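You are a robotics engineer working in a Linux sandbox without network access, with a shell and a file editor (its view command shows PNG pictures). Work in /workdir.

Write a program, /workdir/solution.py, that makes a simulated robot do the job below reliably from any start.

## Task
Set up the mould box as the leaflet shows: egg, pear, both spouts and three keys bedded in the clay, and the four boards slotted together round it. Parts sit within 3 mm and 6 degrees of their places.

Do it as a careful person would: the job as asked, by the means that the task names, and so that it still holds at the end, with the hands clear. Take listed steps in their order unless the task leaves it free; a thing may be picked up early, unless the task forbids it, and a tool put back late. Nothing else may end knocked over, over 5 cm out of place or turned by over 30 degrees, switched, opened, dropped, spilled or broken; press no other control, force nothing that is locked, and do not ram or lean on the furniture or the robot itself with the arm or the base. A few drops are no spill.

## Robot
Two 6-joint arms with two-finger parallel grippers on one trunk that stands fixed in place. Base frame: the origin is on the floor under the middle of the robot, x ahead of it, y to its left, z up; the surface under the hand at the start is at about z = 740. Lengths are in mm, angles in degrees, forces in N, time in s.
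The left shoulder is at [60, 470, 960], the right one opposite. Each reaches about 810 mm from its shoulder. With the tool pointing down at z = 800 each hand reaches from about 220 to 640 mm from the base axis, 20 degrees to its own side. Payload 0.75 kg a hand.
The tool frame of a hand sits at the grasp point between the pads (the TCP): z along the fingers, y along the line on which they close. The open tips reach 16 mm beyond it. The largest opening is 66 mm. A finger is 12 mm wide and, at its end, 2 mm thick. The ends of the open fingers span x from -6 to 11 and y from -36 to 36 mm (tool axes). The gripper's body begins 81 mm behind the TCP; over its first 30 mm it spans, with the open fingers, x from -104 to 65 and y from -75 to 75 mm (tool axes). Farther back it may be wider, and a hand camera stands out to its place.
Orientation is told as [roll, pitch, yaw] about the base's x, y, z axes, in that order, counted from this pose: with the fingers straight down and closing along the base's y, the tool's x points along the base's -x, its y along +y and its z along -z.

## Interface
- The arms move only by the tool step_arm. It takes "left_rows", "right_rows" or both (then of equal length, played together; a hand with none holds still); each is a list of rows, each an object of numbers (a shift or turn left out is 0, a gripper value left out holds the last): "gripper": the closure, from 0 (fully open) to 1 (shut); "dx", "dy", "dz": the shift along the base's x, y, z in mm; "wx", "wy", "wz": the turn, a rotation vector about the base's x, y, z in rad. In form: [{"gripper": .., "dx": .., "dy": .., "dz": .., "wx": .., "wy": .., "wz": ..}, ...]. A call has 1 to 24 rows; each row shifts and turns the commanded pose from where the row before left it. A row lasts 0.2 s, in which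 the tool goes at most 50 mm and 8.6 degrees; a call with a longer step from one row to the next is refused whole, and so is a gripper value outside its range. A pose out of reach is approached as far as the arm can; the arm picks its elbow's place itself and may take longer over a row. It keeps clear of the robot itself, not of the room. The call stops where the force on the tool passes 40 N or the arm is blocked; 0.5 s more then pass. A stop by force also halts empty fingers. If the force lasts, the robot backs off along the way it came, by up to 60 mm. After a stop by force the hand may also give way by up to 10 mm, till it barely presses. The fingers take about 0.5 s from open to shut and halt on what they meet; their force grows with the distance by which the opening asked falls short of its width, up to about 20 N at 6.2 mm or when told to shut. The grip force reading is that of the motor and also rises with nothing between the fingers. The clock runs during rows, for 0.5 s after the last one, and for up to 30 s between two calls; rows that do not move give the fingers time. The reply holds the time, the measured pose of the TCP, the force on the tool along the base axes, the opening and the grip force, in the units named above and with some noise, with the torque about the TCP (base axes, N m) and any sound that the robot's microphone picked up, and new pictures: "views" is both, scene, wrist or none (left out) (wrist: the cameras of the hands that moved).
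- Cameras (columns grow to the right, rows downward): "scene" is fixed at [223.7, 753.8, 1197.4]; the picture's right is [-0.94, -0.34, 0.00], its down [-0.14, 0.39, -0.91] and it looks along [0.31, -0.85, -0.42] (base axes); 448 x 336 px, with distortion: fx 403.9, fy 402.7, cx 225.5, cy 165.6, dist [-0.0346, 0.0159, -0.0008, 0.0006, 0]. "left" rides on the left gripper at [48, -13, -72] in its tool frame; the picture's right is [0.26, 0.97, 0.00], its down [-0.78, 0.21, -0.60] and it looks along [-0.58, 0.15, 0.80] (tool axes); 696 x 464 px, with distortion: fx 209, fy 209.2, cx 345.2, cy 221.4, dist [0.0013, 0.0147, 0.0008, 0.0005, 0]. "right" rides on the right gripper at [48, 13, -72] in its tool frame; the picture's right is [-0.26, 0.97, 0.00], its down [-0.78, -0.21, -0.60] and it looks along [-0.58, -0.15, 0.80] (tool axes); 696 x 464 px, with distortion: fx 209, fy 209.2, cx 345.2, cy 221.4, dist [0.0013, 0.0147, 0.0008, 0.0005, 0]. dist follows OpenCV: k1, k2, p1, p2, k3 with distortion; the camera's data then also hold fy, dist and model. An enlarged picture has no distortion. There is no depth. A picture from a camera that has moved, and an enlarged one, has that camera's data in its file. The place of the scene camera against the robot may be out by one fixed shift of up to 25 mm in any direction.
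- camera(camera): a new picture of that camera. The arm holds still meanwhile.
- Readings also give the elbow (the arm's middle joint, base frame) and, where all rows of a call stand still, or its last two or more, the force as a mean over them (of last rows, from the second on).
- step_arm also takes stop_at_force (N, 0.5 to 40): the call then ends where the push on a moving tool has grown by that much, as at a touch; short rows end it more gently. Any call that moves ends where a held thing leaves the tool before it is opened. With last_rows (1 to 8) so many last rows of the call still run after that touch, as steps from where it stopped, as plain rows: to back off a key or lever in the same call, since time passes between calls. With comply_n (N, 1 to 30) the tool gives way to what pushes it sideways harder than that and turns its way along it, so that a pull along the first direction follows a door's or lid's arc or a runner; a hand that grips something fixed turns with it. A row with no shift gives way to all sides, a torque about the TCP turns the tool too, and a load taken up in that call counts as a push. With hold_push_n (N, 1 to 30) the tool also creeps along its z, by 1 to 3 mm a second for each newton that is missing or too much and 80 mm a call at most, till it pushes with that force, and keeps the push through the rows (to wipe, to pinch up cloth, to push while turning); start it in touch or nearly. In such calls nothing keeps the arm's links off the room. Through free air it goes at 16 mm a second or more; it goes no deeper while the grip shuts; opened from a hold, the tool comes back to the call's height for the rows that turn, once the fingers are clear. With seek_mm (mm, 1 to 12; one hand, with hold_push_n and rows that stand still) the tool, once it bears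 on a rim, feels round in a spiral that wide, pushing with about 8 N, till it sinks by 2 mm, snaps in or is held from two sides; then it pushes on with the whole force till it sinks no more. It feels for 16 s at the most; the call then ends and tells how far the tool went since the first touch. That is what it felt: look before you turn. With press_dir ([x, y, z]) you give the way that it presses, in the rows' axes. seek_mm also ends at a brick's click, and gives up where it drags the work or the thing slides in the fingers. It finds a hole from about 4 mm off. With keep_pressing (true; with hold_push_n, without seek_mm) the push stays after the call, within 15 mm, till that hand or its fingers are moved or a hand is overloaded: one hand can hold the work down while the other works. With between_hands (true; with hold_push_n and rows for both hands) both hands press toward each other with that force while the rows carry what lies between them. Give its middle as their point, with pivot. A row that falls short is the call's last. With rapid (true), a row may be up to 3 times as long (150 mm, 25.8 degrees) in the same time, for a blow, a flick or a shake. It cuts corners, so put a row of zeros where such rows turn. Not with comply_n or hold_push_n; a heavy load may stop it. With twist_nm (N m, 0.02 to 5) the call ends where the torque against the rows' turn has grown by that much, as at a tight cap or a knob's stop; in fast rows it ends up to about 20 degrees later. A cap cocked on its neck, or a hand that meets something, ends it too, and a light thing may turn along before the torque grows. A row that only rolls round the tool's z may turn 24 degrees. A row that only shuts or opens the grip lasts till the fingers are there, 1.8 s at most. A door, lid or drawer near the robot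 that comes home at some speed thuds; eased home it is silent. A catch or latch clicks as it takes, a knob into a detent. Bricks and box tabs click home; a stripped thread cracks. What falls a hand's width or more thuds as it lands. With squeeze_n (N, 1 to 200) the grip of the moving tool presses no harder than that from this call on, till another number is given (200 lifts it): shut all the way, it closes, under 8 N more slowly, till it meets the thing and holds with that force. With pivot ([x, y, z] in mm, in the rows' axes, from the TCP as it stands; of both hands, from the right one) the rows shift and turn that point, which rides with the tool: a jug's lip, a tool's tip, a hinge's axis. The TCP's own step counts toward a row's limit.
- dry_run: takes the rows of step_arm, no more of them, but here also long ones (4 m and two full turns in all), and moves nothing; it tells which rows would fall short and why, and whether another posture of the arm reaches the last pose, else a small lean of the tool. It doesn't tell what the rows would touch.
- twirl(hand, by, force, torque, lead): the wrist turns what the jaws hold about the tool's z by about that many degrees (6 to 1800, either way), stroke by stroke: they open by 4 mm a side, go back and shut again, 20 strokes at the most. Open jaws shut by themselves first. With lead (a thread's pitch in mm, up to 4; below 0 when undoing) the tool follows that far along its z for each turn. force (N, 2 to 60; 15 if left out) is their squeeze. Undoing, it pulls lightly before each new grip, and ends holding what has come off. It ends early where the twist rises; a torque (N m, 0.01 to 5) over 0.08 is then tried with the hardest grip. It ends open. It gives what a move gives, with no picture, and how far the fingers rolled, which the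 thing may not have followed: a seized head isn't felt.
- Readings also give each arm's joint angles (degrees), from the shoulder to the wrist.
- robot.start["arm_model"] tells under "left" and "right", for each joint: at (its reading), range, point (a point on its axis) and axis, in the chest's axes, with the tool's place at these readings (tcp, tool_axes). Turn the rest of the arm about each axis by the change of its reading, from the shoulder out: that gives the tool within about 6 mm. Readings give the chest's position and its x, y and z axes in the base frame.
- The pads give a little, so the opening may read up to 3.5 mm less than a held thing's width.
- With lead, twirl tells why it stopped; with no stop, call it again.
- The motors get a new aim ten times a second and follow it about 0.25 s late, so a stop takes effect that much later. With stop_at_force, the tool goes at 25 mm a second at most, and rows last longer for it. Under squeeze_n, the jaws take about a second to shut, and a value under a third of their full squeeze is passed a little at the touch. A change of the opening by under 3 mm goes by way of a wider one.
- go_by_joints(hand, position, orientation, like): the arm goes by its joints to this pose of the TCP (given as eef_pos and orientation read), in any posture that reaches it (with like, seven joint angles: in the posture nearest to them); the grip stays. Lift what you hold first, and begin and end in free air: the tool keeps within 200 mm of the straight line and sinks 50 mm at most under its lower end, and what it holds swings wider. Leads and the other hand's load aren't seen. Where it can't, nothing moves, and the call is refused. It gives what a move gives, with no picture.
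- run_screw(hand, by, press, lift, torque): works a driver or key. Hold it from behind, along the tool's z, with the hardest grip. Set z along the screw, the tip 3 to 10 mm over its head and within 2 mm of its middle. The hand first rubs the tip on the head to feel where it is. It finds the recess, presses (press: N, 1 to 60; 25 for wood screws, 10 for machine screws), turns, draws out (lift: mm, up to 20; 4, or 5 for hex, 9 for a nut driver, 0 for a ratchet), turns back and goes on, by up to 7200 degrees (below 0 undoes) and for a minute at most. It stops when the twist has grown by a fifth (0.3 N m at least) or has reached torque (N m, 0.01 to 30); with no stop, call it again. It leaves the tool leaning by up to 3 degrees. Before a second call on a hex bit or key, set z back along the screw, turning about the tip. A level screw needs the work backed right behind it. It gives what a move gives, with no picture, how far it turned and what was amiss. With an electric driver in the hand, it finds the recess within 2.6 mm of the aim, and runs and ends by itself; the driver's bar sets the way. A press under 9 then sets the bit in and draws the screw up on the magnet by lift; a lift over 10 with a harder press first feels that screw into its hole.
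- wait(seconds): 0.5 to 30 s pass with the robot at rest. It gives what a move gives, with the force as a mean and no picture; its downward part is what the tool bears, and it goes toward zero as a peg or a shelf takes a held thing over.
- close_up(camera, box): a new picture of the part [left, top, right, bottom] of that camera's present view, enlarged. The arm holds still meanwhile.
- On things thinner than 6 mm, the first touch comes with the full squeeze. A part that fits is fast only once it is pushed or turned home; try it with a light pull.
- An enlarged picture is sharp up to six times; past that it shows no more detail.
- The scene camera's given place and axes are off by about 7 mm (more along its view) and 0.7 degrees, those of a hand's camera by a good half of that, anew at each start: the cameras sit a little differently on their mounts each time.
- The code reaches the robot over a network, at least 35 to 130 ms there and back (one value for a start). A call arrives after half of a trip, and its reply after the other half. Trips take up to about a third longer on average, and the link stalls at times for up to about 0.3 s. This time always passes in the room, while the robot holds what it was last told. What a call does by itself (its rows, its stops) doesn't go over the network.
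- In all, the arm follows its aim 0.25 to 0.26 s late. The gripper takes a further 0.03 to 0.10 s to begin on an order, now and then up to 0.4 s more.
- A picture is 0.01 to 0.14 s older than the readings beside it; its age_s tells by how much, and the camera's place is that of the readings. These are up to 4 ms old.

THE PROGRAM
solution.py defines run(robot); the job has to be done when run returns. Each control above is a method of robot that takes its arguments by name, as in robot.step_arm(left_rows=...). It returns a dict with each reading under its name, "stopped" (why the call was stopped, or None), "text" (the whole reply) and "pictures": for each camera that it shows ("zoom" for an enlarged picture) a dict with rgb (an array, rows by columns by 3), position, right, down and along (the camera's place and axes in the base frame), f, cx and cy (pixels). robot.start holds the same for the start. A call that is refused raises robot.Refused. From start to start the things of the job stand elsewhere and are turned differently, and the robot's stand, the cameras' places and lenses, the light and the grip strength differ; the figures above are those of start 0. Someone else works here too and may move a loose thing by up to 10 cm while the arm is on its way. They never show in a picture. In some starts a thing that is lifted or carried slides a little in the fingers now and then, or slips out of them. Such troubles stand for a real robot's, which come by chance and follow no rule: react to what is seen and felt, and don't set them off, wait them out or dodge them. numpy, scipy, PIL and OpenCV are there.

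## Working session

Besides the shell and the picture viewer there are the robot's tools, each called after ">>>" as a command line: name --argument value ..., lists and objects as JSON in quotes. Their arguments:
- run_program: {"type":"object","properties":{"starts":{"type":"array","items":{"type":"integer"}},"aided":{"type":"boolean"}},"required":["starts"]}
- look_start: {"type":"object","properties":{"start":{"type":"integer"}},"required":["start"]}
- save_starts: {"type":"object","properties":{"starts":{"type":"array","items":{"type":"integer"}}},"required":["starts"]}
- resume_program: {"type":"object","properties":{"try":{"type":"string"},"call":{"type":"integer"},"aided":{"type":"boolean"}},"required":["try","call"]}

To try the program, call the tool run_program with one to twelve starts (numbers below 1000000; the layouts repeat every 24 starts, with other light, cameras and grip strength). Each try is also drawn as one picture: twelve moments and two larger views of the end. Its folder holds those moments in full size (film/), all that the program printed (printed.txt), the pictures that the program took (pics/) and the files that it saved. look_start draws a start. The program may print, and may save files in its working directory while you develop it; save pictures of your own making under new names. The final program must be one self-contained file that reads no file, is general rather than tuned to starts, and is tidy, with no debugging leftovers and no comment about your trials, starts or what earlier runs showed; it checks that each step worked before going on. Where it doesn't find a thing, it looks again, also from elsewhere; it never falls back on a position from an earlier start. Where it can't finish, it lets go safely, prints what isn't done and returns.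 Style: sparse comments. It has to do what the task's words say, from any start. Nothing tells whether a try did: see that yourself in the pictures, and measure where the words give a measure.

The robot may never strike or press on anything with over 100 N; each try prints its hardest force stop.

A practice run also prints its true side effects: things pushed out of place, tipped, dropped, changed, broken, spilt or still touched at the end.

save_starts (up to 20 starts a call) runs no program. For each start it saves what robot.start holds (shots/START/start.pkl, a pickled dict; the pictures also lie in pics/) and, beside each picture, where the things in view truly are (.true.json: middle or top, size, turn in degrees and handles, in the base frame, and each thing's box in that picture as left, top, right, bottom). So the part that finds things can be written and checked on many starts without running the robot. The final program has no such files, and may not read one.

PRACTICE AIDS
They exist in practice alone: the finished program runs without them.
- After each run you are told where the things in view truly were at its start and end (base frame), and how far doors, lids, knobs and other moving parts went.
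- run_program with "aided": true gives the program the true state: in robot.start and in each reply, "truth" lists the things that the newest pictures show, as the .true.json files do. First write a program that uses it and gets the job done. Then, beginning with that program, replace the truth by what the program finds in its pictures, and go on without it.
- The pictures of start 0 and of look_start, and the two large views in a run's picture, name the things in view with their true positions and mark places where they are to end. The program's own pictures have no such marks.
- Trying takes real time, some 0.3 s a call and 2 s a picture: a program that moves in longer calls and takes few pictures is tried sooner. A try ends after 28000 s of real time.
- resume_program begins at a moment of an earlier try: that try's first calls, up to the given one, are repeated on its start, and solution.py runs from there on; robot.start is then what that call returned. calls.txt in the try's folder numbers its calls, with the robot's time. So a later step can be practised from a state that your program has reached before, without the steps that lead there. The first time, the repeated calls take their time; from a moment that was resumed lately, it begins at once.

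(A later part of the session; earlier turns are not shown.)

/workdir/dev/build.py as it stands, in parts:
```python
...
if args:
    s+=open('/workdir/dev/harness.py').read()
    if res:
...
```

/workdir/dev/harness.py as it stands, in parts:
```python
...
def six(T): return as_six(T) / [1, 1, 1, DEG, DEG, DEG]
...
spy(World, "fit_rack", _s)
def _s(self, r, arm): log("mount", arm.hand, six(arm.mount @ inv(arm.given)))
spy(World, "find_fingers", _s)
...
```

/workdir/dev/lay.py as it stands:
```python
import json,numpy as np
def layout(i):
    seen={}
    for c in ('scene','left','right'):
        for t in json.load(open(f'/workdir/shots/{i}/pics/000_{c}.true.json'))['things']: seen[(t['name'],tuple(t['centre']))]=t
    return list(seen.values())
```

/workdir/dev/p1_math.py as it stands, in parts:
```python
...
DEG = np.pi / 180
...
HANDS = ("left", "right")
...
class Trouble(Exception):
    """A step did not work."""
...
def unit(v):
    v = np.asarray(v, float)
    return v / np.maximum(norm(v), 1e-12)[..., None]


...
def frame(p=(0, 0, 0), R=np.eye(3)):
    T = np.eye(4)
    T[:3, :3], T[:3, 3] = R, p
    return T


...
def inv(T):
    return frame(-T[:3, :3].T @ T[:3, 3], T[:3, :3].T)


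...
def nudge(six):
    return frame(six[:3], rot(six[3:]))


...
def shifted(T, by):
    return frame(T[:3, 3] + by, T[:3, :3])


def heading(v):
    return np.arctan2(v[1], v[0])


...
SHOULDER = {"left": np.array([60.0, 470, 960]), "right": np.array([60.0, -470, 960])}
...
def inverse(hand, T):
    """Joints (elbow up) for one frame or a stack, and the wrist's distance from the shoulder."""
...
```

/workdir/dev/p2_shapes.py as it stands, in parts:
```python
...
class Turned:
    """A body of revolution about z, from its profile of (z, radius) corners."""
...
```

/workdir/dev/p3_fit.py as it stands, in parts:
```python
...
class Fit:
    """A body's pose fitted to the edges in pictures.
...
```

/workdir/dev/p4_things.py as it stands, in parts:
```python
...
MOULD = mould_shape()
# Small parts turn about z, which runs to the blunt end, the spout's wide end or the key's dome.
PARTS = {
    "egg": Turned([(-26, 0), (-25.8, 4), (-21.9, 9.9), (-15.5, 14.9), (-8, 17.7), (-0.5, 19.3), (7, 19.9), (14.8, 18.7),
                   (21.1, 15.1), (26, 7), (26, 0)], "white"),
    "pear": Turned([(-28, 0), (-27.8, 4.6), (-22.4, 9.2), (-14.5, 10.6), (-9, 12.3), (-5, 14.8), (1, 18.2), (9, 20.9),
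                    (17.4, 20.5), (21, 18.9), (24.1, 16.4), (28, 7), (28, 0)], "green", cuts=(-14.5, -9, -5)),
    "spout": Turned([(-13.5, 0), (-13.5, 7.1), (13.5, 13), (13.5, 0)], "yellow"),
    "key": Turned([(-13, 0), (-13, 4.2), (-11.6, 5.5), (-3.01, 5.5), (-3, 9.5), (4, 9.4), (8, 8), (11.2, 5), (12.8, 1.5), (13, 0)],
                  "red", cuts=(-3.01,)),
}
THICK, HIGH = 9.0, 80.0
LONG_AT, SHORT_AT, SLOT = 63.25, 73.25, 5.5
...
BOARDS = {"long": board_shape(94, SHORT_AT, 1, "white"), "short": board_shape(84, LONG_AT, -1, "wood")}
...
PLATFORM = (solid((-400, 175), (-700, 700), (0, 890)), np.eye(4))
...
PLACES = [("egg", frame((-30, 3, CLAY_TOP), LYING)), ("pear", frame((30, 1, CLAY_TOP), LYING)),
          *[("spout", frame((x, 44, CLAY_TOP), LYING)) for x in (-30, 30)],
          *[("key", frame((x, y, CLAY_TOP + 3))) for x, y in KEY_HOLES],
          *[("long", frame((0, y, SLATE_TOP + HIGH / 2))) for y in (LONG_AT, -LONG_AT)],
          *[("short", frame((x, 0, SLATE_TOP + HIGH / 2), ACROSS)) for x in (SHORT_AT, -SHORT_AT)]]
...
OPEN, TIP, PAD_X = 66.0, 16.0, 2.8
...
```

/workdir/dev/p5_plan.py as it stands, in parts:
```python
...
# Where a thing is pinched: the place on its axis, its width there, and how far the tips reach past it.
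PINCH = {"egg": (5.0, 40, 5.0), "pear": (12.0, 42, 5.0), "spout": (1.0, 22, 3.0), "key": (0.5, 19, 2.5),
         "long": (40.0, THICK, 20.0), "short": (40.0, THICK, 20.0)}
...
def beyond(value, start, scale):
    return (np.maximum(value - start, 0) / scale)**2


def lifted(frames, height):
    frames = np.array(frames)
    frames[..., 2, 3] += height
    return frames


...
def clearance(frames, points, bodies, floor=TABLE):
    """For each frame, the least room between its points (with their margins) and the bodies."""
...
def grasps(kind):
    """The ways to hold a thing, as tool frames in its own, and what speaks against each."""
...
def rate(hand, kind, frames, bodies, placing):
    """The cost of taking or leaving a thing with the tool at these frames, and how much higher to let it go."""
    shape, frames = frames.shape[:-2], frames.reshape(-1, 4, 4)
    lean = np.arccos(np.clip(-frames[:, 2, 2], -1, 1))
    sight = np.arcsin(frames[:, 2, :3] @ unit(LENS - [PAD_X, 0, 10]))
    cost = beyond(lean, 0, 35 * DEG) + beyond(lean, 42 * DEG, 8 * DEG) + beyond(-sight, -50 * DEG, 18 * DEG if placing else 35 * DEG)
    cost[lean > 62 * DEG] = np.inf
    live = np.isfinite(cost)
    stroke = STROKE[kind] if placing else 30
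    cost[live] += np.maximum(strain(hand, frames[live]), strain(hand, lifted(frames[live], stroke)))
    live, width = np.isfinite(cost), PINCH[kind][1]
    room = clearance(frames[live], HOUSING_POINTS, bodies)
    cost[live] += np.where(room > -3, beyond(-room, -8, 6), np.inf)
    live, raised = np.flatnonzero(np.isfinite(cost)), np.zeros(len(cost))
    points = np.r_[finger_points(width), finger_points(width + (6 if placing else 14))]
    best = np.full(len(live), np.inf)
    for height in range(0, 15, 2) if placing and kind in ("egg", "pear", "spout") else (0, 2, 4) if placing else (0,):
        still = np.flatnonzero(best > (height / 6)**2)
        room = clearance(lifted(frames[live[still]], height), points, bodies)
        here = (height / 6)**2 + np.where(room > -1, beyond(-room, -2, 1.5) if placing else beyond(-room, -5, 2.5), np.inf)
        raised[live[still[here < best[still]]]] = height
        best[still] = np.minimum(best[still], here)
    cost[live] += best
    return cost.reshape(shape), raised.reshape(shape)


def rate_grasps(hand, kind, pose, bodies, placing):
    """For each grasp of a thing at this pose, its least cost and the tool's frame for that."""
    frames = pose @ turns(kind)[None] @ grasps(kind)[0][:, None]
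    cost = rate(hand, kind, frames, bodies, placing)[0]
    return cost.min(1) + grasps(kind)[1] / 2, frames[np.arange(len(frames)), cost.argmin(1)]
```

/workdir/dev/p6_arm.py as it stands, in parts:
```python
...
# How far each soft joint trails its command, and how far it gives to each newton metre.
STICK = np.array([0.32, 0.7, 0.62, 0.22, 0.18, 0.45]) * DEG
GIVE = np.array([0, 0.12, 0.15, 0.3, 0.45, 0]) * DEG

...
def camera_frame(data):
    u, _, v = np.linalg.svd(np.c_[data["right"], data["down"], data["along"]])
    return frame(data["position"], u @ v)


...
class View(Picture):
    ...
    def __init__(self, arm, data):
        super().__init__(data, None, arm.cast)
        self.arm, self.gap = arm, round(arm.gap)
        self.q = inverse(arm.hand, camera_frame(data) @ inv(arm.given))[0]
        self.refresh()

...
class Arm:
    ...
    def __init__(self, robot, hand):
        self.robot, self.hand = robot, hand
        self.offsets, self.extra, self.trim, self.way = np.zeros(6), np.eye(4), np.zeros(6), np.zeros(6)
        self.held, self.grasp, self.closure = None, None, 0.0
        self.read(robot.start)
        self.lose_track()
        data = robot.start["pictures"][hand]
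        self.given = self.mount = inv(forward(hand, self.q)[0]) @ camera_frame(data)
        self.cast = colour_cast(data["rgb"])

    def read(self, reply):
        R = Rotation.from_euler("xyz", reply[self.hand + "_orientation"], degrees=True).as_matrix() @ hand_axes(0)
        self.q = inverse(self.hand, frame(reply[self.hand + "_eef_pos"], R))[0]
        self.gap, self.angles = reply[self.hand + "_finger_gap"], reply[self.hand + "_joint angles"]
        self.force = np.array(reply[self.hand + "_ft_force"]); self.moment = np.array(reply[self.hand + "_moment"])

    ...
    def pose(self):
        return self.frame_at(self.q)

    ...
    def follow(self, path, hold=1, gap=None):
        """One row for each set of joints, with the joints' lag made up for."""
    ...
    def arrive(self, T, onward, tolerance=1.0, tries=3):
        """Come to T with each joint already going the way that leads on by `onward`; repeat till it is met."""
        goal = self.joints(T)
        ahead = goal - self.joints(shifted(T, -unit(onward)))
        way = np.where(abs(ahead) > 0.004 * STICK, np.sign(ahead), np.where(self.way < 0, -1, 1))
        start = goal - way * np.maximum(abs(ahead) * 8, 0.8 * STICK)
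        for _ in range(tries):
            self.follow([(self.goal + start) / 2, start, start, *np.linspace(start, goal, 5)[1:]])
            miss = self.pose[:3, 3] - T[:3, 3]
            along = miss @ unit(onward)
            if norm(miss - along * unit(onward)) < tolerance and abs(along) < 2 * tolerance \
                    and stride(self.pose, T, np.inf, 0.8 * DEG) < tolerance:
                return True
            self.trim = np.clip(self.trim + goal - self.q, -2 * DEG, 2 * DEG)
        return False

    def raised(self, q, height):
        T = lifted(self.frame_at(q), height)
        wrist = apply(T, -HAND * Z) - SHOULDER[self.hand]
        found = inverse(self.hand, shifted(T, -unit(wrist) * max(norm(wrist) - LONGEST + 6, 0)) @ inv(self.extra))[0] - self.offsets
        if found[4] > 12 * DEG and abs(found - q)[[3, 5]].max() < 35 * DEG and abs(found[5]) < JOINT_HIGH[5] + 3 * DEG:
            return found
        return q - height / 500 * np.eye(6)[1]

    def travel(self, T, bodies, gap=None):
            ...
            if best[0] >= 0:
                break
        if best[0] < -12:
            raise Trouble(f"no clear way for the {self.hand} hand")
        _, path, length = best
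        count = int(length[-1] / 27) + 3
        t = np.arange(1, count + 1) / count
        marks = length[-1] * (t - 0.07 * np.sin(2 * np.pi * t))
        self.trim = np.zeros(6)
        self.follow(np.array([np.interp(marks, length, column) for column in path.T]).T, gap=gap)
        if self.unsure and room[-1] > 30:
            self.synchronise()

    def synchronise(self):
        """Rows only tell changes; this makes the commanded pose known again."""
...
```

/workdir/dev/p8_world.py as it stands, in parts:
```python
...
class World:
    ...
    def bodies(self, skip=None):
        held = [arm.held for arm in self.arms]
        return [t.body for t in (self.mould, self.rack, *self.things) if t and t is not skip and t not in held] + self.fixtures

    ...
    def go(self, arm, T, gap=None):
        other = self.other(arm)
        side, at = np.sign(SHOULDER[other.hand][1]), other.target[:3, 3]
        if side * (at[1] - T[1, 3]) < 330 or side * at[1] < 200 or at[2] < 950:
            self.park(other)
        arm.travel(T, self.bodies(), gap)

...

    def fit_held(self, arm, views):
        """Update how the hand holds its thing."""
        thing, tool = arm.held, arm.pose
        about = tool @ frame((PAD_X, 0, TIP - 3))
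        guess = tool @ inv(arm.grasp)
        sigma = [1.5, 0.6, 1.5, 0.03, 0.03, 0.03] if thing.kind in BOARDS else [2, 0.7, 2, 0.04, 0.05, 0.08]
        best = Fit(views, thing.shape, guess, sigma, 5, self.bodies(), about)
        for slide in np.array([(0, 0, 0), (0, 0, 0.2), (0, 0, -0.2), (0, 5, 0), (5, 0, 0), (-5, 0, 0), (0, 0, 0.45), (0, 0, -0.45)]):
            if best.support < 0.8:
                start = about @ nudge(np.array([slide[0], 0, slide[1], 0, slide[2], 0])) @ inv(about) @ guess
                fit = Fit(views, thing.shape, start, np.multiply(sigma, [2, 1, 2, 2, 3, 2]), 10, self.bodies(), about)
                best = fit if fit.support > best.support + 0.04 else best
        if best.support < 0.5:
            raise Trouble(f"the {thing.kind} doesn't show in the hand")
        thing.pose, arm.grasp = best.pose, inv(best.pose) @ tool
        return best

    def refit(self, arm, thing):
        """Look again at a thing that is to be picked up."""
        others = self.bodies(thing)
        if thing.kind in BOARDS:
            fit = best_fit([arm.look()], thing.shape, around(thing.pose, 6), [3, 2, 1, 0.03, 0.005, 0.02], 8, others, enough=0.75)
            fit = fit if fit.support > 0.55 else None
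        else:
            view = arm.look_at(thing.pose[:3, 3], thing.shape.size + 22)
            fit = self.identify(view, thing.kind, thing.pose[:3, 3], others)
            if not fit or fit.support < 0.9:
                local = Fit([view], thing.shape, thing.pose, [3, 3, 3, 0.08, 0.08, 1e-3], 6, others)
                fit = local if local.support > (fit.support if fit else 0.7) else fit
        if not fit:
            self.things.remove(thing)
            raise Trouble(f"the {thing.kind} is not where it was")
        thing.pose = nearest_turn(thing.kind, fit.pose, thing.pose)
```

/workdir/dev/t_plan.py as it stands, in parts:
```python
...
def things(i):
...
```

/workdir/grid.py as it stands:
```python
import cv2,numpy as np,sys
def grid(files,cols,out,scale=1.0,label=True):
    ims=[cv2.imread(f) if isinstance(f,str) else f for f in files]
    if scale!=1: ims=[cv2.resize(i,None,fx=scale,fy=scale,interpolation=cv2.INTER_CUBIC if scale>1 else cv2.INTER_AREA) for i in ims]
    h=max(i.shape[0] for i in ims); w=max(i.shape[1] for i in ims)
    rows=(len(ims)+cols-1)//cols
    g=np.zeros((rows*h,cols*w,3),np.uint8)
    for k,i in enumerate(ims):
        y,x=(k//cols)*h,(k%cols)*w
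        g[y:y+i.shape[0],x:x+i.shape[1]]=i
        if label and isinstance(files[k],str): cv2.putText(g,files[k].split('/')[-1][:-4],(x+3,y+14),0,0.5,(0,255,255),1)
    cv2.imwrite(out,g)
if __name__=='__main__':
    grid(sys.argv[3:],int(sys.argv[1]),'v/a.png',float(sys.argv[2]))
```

```bash
cd /workdir/dev; cat > t_pull.py <<'E'
from t_plan import *
f=lambda v:'%4.1f'%min(v,99) if np.isfinite(v) else '   X'
for i in range(24):
    W=things(i); M=next(t for t in W if t.kind=='mould'); B=[t for t in W if t.kind in BOARDS]; R=[t for t in W if t.kind=='rack']
    o='%2d mould %s %4.0f'%(i,M.pose[:2,3],heading(M.pose[:3,0])/DEG)
    if len(B)==4:
        c=np.mean([b.pose[:3,3] for b in B],0); ax=B[0].pose[:3,1]; ax=ax*np.sign(ax[0])
        far=max(B,key=lambda b:b.pose[:3,3]@ax)
        o+=' rack %s ax %4.0f far %-5s'%(c[:2].round(),heading(ax)/DEG,far.kind)
        for d in (0,20,40,60,80,110):
            best=np.inf
            for h in HANDS:
                u=unit((SHOULDER[h]-c)*[1,1,0])
                for v in (u,-ax):
                    best=min(best,rate_grasps(h,far.kind,shifted(far.pose,v*d),[(b.shape,shifted(b.pose,v*d)) for b in B if b is not far],False)[0].min())
            o+=f(best)
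    else: o+=' '*63
    o+='  | long far/short:'
    for d in (0,20,40,60,80,110):
        P=shifted(M.pose,-X*d)
        o+=' '+f(max(min(rate_grasps(h,k,P@p,[(MOULD,P),PLATFORM],True)[0].min() for h in HANDS) for k,p in PLACES[7:]))
    print(o,flush=True)
E
python3 t_pull.py
```

```text
 0 mould [495.   1.]  -93 rack [441. 256.] ax  -29 far short 0.0 0.0 0.0 0.0 0.0 0.0  | long far/short:  3.1  2.0  1.5  1.1  0.7  0.4
 1 mould [552.  -1.]   10 rack [382. 245.] ax   -8 far short 0.0 0.0 0.0 0.0 0.0 0.0  | long far/short:  7.8  5.3  3.7  2.4  1.7  1.1
 2 mould [465.   6.]   12 rack [600. 272.] ax  -27 far short   X   X   X 2.2 0.6 0.0  | long far/short:  1.3  1.0  0.7  0.5  0.4  0.2
 3 mould [523.  16.]  -95 rack [507. 280.] ax  -14 far short 0.1 0.0 0.0 0.0 0.0 0.0  | long far/short:  6.4  4.0  2.5  1.7  1.3  0.8
 4 mould [516. -65.]   83 rack [507. 219.] ax  -35 far short 2.2 0.5 0.0 0.0 0.0 0.0  | long far/short:  1.7  1.2  1.0  0.7  0.6  0.4
 5 mould [513.   1.]  -89 rack [468. 252.] ax   13 far short 0.0 0.0 0.0 0.0 0.0 0.0  | long far/short:  5.8  3.4  2.2  1.6  1.1  0.6
 6 mould [570.  29.]  177 rack [543. 264.] ax   -6 far short 1.8 0.6 0.0 0.0 0.0 0.0  | long far/short:    X    X    X  7.7  4.6  2.2
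 7 mould [ 471. -107.]  -90 rack [414. 170.] ax   -3 far short 0.0 0.0 0.0 0.0 0.0 0.0  | long far/short:  0.6  0.4  0.3  0.2  0.1  0.0
 8 mould [348.  45.]  102 rack [632. 255.] ax  -37 far short   X   X   X 7.1 2.4 0.4  | long far/short:  0.0  0.1  0.4  0.4  8.1    X
 9 mould [520.  -3.]  -96 rack [522. 269.] ax  -32 far short 1.1 0.1 0.0 0.0 0.0 0.0  | long far/short:  4.1  2.6  1.7  1.3  0.9  0.6
10 mould [499.  65.]  -94 rack [572. 320.] ax   32 far short 0.2 0.0 0.0 0.0 0.0 0.0  | long far/short:  2.6  1.6  1.0  0.7  0.5  0.3
11 mould [514.  20.]  -96 rack [540. 294.] ax   -3 far short 0.9 0.2 0.0 0.0 0.0 0.0  | long far/short:  4.9  3.1  2.1  1.6  1.2  0.7
12 mould [367. -25.]   -7 rack [550. 190.] ax  -10 far short   X 3.3 1.3 0.4 0.0 0.0  | long far/short:  0.2  0.2  0.4  0.4  2.3    X
13 mould [575. -58.]  -92 rack [532. 212.] ax   17 far short 0.3 0.1 0.0 0.0 0.0 0.0  | long far/short:    X  8.2  4.4  2.5  1.7  0.9
14 mould [532. -53.]  102 rack [357. 203.] ax  -19 far short 0.0 0.0 0.0 0.0 0.0 0.0  | long far/short:  6.5  4.6  3.1  2.2  1.6  0.8
15 mould [432. -28.]   89 rack [459. 218.] ax   -4 far short 0.0 0.0 0.0 0.0 0.0 0.0  | long far/short:  0.7  0.5  0.3  0.2  0.1  0.4
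16 mould [503.   4.]   -4 rack [551. 265.] ax  -23 far short   X 2.4 0.6 0.0 0.0 0.0  | long far/short:  4.9  3.3  2.1  1.6  1.2  0.7
17 mould [597. -57.]  -88 rack [481. 164.] ax   29 far short 0.0 0.0 0.0 0.0 0.0 0.0  | long far/short:    X    X    X  7.6  3.9  1.8
18 mould [399.  46.]  180 rack [644. 270.] ax  -19 far short   X   X   X   X   X 1.8  | long far/short:  0.4  0.3  0.2  0.0  0.4  1.9
19 mould [557. -56.]  -12 rack [530. 232.] ax  -33 far short 4.5 1.4 0.2 0.0 0.0 0.0  | long far/short:  4.5  2.8  1.8  1.3  1.0  0.6
20 mould [551.  72.] -170 rack [531. 338.] ax   -6 far short 0.2 0.0 0.0 0.0 0.0 0.0  | long far/short:  4.0  2.5  1.6  1.2  1.0  0.7
21 mould [512.   6.] -176 rack [492. 255.] ax  -28 far short 0.2 0.0 0.0 0.0 0.0 0.0  | long far/short:  5.3  3.5  2.3  1.6  1.2  0.7
22 mould [541. -27.]  174 rack [404. 252.] ax   -7 far short 0.0 0.0 0.0 0.0 0.0 0.0  | long far/short:  6.7  4.5  2.8  1.8  1.3  0.8
23 mould [376.   7.]  -21 rack [553. 280.] ax  -23 far short   X 2.0 0.4 0.0 0.0 0.0  | long far/short:  0.3  0.2  0.2  0.4  0.4    X
```

```bash
cd /workdir/dev; cp -r /workdir/dev /workdir/dev_bak1; python3 - <<'E'
import re
def sub(f,a,b,n=1):
    s=open(f).read(); assert s.count(a)>=1,(f,a); open(f,'w').write(s.replace(a,b) if n==0 else s.replace(a,b,n))
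# arm
sub('p6_arm.py','STICK = np.array([0.32, 0.7, 0.62, 0.22, 0.18, 0.45]) * DEG\nGIVE = np.array([0, 0.12, 0.15, 0.3, 0.45, 0]) * DEG','STICK = np.array([0.25, 0.75, 0.42, 0.1, 0.1, 0.28]) * DEG\nGIVE = np.array([0, 0.12, 0.2, 0.3, 0.45, 0]) * DEG')
sub('p6_arm.py','''        self.arm, self.gap = arm, round(arm.gap)
        self.q = inverse(arm.hand, camera_frame(data) @ inv(arm.given))[0]
''','''        self.arm, self.gap, self.q = arm, round(arm.gap), arm.q
''')
sub('p6_arm.py','self.given = self.mount = inv(','self.mount = inv(')
sub('p6_arm.py','self.held, self.grasp, self.closure = None, None, 0.0','self.held, self.grasp, self.taken, self.closure, self.samples = None, None, None, 0.0, 0')
sub('p6_arm.py','''            self.trim = np.clip(self.trim + goal - self.q, -2 * DEG, 2 * DEG)
        return False
''','''            self.learn()
        return False

    def learn(self):
        """Each move ends a little off at random, so the misses are averaged."""
        self.samples += 1
        self.trim = np.clip(self.trim + max(1.4 / (self.samples + 1), 0.35) * (self.goal - self.q), -2 * DEG, 2 * DEG)
''')
sub('p6_arm.py','''        self.trim = np.zeros(6)
        self.follow(np.array([np.interp(marks, length, column) for column in path.T]).T, gap=gap)
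        if self.unsure and room[-1] > 30:
            self.synchronise()
''','''        self.trim, self.samples = np.zeros(6), 0
        self.follow(np.array([np.interp(marks, length, column) for column in path.T]).T, gap=gap)
        if self.unsure and room[-1] > 30:
            self.synchronise()
        self.learn()
''')
sub('p6_arm.py','start = goal - way * np.maximum(abs(ahead) * 8, 0.8 * STICK)','start = goal - way * np.maximum(abs(ahead) * 8, 0.6 * STICK + 0.15 * DEG)')
sub('harness.py','six(arm.mount @ inv(arm.given))','six(arm.mount)')
# things
s=open('p4_things.py').read()
a=s.index('PARTS = {'); b=s.index('THICK, HIGH')
s=s[:a]+'''PARTS = {
    "egg": Turned([(-26, 0), (-26, 4), (-22, 10), (-15.5, 15), (-8, 17.9), (-0.5, 19.5), (7, 20), (14.8, 18.9),
                   (21.2, 15.2), (26.1, 7), (26.1, 0)], "white"),
    "pear": Turned([(-28, 0), (-27.9, 4.7), (-22.5, 9.3), (-14.5, 10.8), (-9, 12.4), (-5, 14.9), (1, 18.3), (9, 21),
                    (17.4, 20.7), (21.1, 19), (24.2, 16.5), (28.1, 7), (28.1, 0)], "green", cuts=(-14.5, -9, -5)),
    "spout": Turned([(-13.6, 0), (-13.6, 7.15), (13.6, 13.15), (13.6, 0)], "yellow"),
    "key": Turned([(-13.1, 0), (-13.1, 4.5), (-11.8, 5.7), (-3.11, 5.7), (-3.1, 9.6), (4, 9.5), (8, 8.2), (11.2, 5.2), (13, 1.8), (13.1, 0)],
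                  "red", cuts=(-3.11,)),
}
'''+s[b:]
s=s.replace('CLAY_TOP + 3))','CLAY_TOP + 4))')
open('p4_things.py','w').write(s)
# plan
sub('p5_plan.py','"spout": (1.0, 22, 3.0)','"spout": (1.0, 22, 1.5)')
s=open('p5_plan.py').read()
a=s.index('    best = np.full(len(live), np.inf)'); b=s.index('    cost[live] += best')
s=s[:a]+'''    best = np.full(len(live), np.inf)
    for height in range(0, 15 if placing and kind in ("egg", "pear", "spout") else 7 if kind in PARTS else 1, 2):
        shortfall = (height / (6 if placing else 2))**2
        still = np.flatnonzero(best > shortfall)
        room = clearance(lifted(frames[live[still]], height), points, bodies)
        here = shortfall + np.where(room > -1, beyond(-room, -2, 1.5) if placing else beyond(-room, -5, 2.5), np.inf)
        raised[live[still[here < best[still]]]] = np.clip(height - room, 0, height)[here < best[still]]
        best[still] = np.minimum(best[still], here)
'''+s[b:]
s=s.replace('and how much higher to let it go."""','and how much higher the fingers must stay."""')
s=s.replace('''    cost = rate(hand, kind, frames, bodies, placing)[0]
    return cost.min(1) + grasps(kind)[1] / 2, frames[np.arange(len(frames)), cost.argmin(1)]''','''    cost, raised = rate(hand, kind, frames, bodies, placing)
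    return cost.min(1) + grasps(kind)[1] / 2, lifted(frames, raised)[np.arange(len(frames)), cost.argmin(1)]''')
open('p5_plan.py','w').write(s)
# world
s=open('p8_world.py').read()
a=s.index('    def fit_held'); b=s.index('    def refit')
s=s[:a]+'''    def fit_held(self, arm, views):
        """Update how the hand holds its thing: much as it was taken, unless it shows to have slid."""
        thing, tool = arm.held, arm.pose
        about = tool @ frame((PAD_X, 0, TIP - 3))
        sigma = [1.5, 0.5, 1.5, 0.012, 0.02, 0.012] if thing.kind in BOARDS else [2, 0.5, 2, 0.012, 0.03, 0.05]
        if thing.kind == "key":
            sigma[3:] = 0.006, 0.008, 0.02
        best = Fit(views, thing.shape, tool @ inv(arm.taken), sigma, 5, self.bodies(), about)
        for x, z, pitch in ((0, 0, 0), (0, 0, 0.2), (0, 0, -0.2), (0, 5, 0), (5, 0, 0), (-5, 0, 0), (0, 0, 0.45), (0, 0, -0.45)):
            if best.support < 0.8:
                start = about @ nudge(np.array([x, 0, z, 0, pitch, 0])) @ inv(about) @ tool @ inv(arm.grasp)
                fit = Fit(views, thing.shape, start, [3, 0.7, 3, 0.05, 0.12, 0.12], 10, self.bodies(), about)
                if fit.support > best.support + 0.06:
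                    best, arm.taken = fit, inv(fit.pose) @ tool
        if best.support < 0.45:
            raise Trouble(f"the {thing.kind} doesn't show in the hand")
        thing.pose, arm.grasp = best.pose, inv(best.pose) @ tool
        return best

'''+s[b:]
open('p8_world.py','w').write(s)
E
python3 - <<'E'
import cv2,sys
sys.path.append('/workdir')
from grid import grid
import glob
print(glob.glob('/workdir/runs/017_start15/o*_rack.jpg'), glob.glob('/workdir/runs/017_start7/o*_rack.jpg'))
E
cd /workdir; python3 grid.py 2 1.2 runs/017_start15/o*_rack.jpg runs/017_start15/o346_held0.jpg runs/017_start7/o124_held0.jpg runs/017_start7/o149_held0.jpg
```

```text
['/workdir/runs/017_start15/o048_rack.jpg'] ['/workdir/runs/017_start7/o049_rack.jpg']
```

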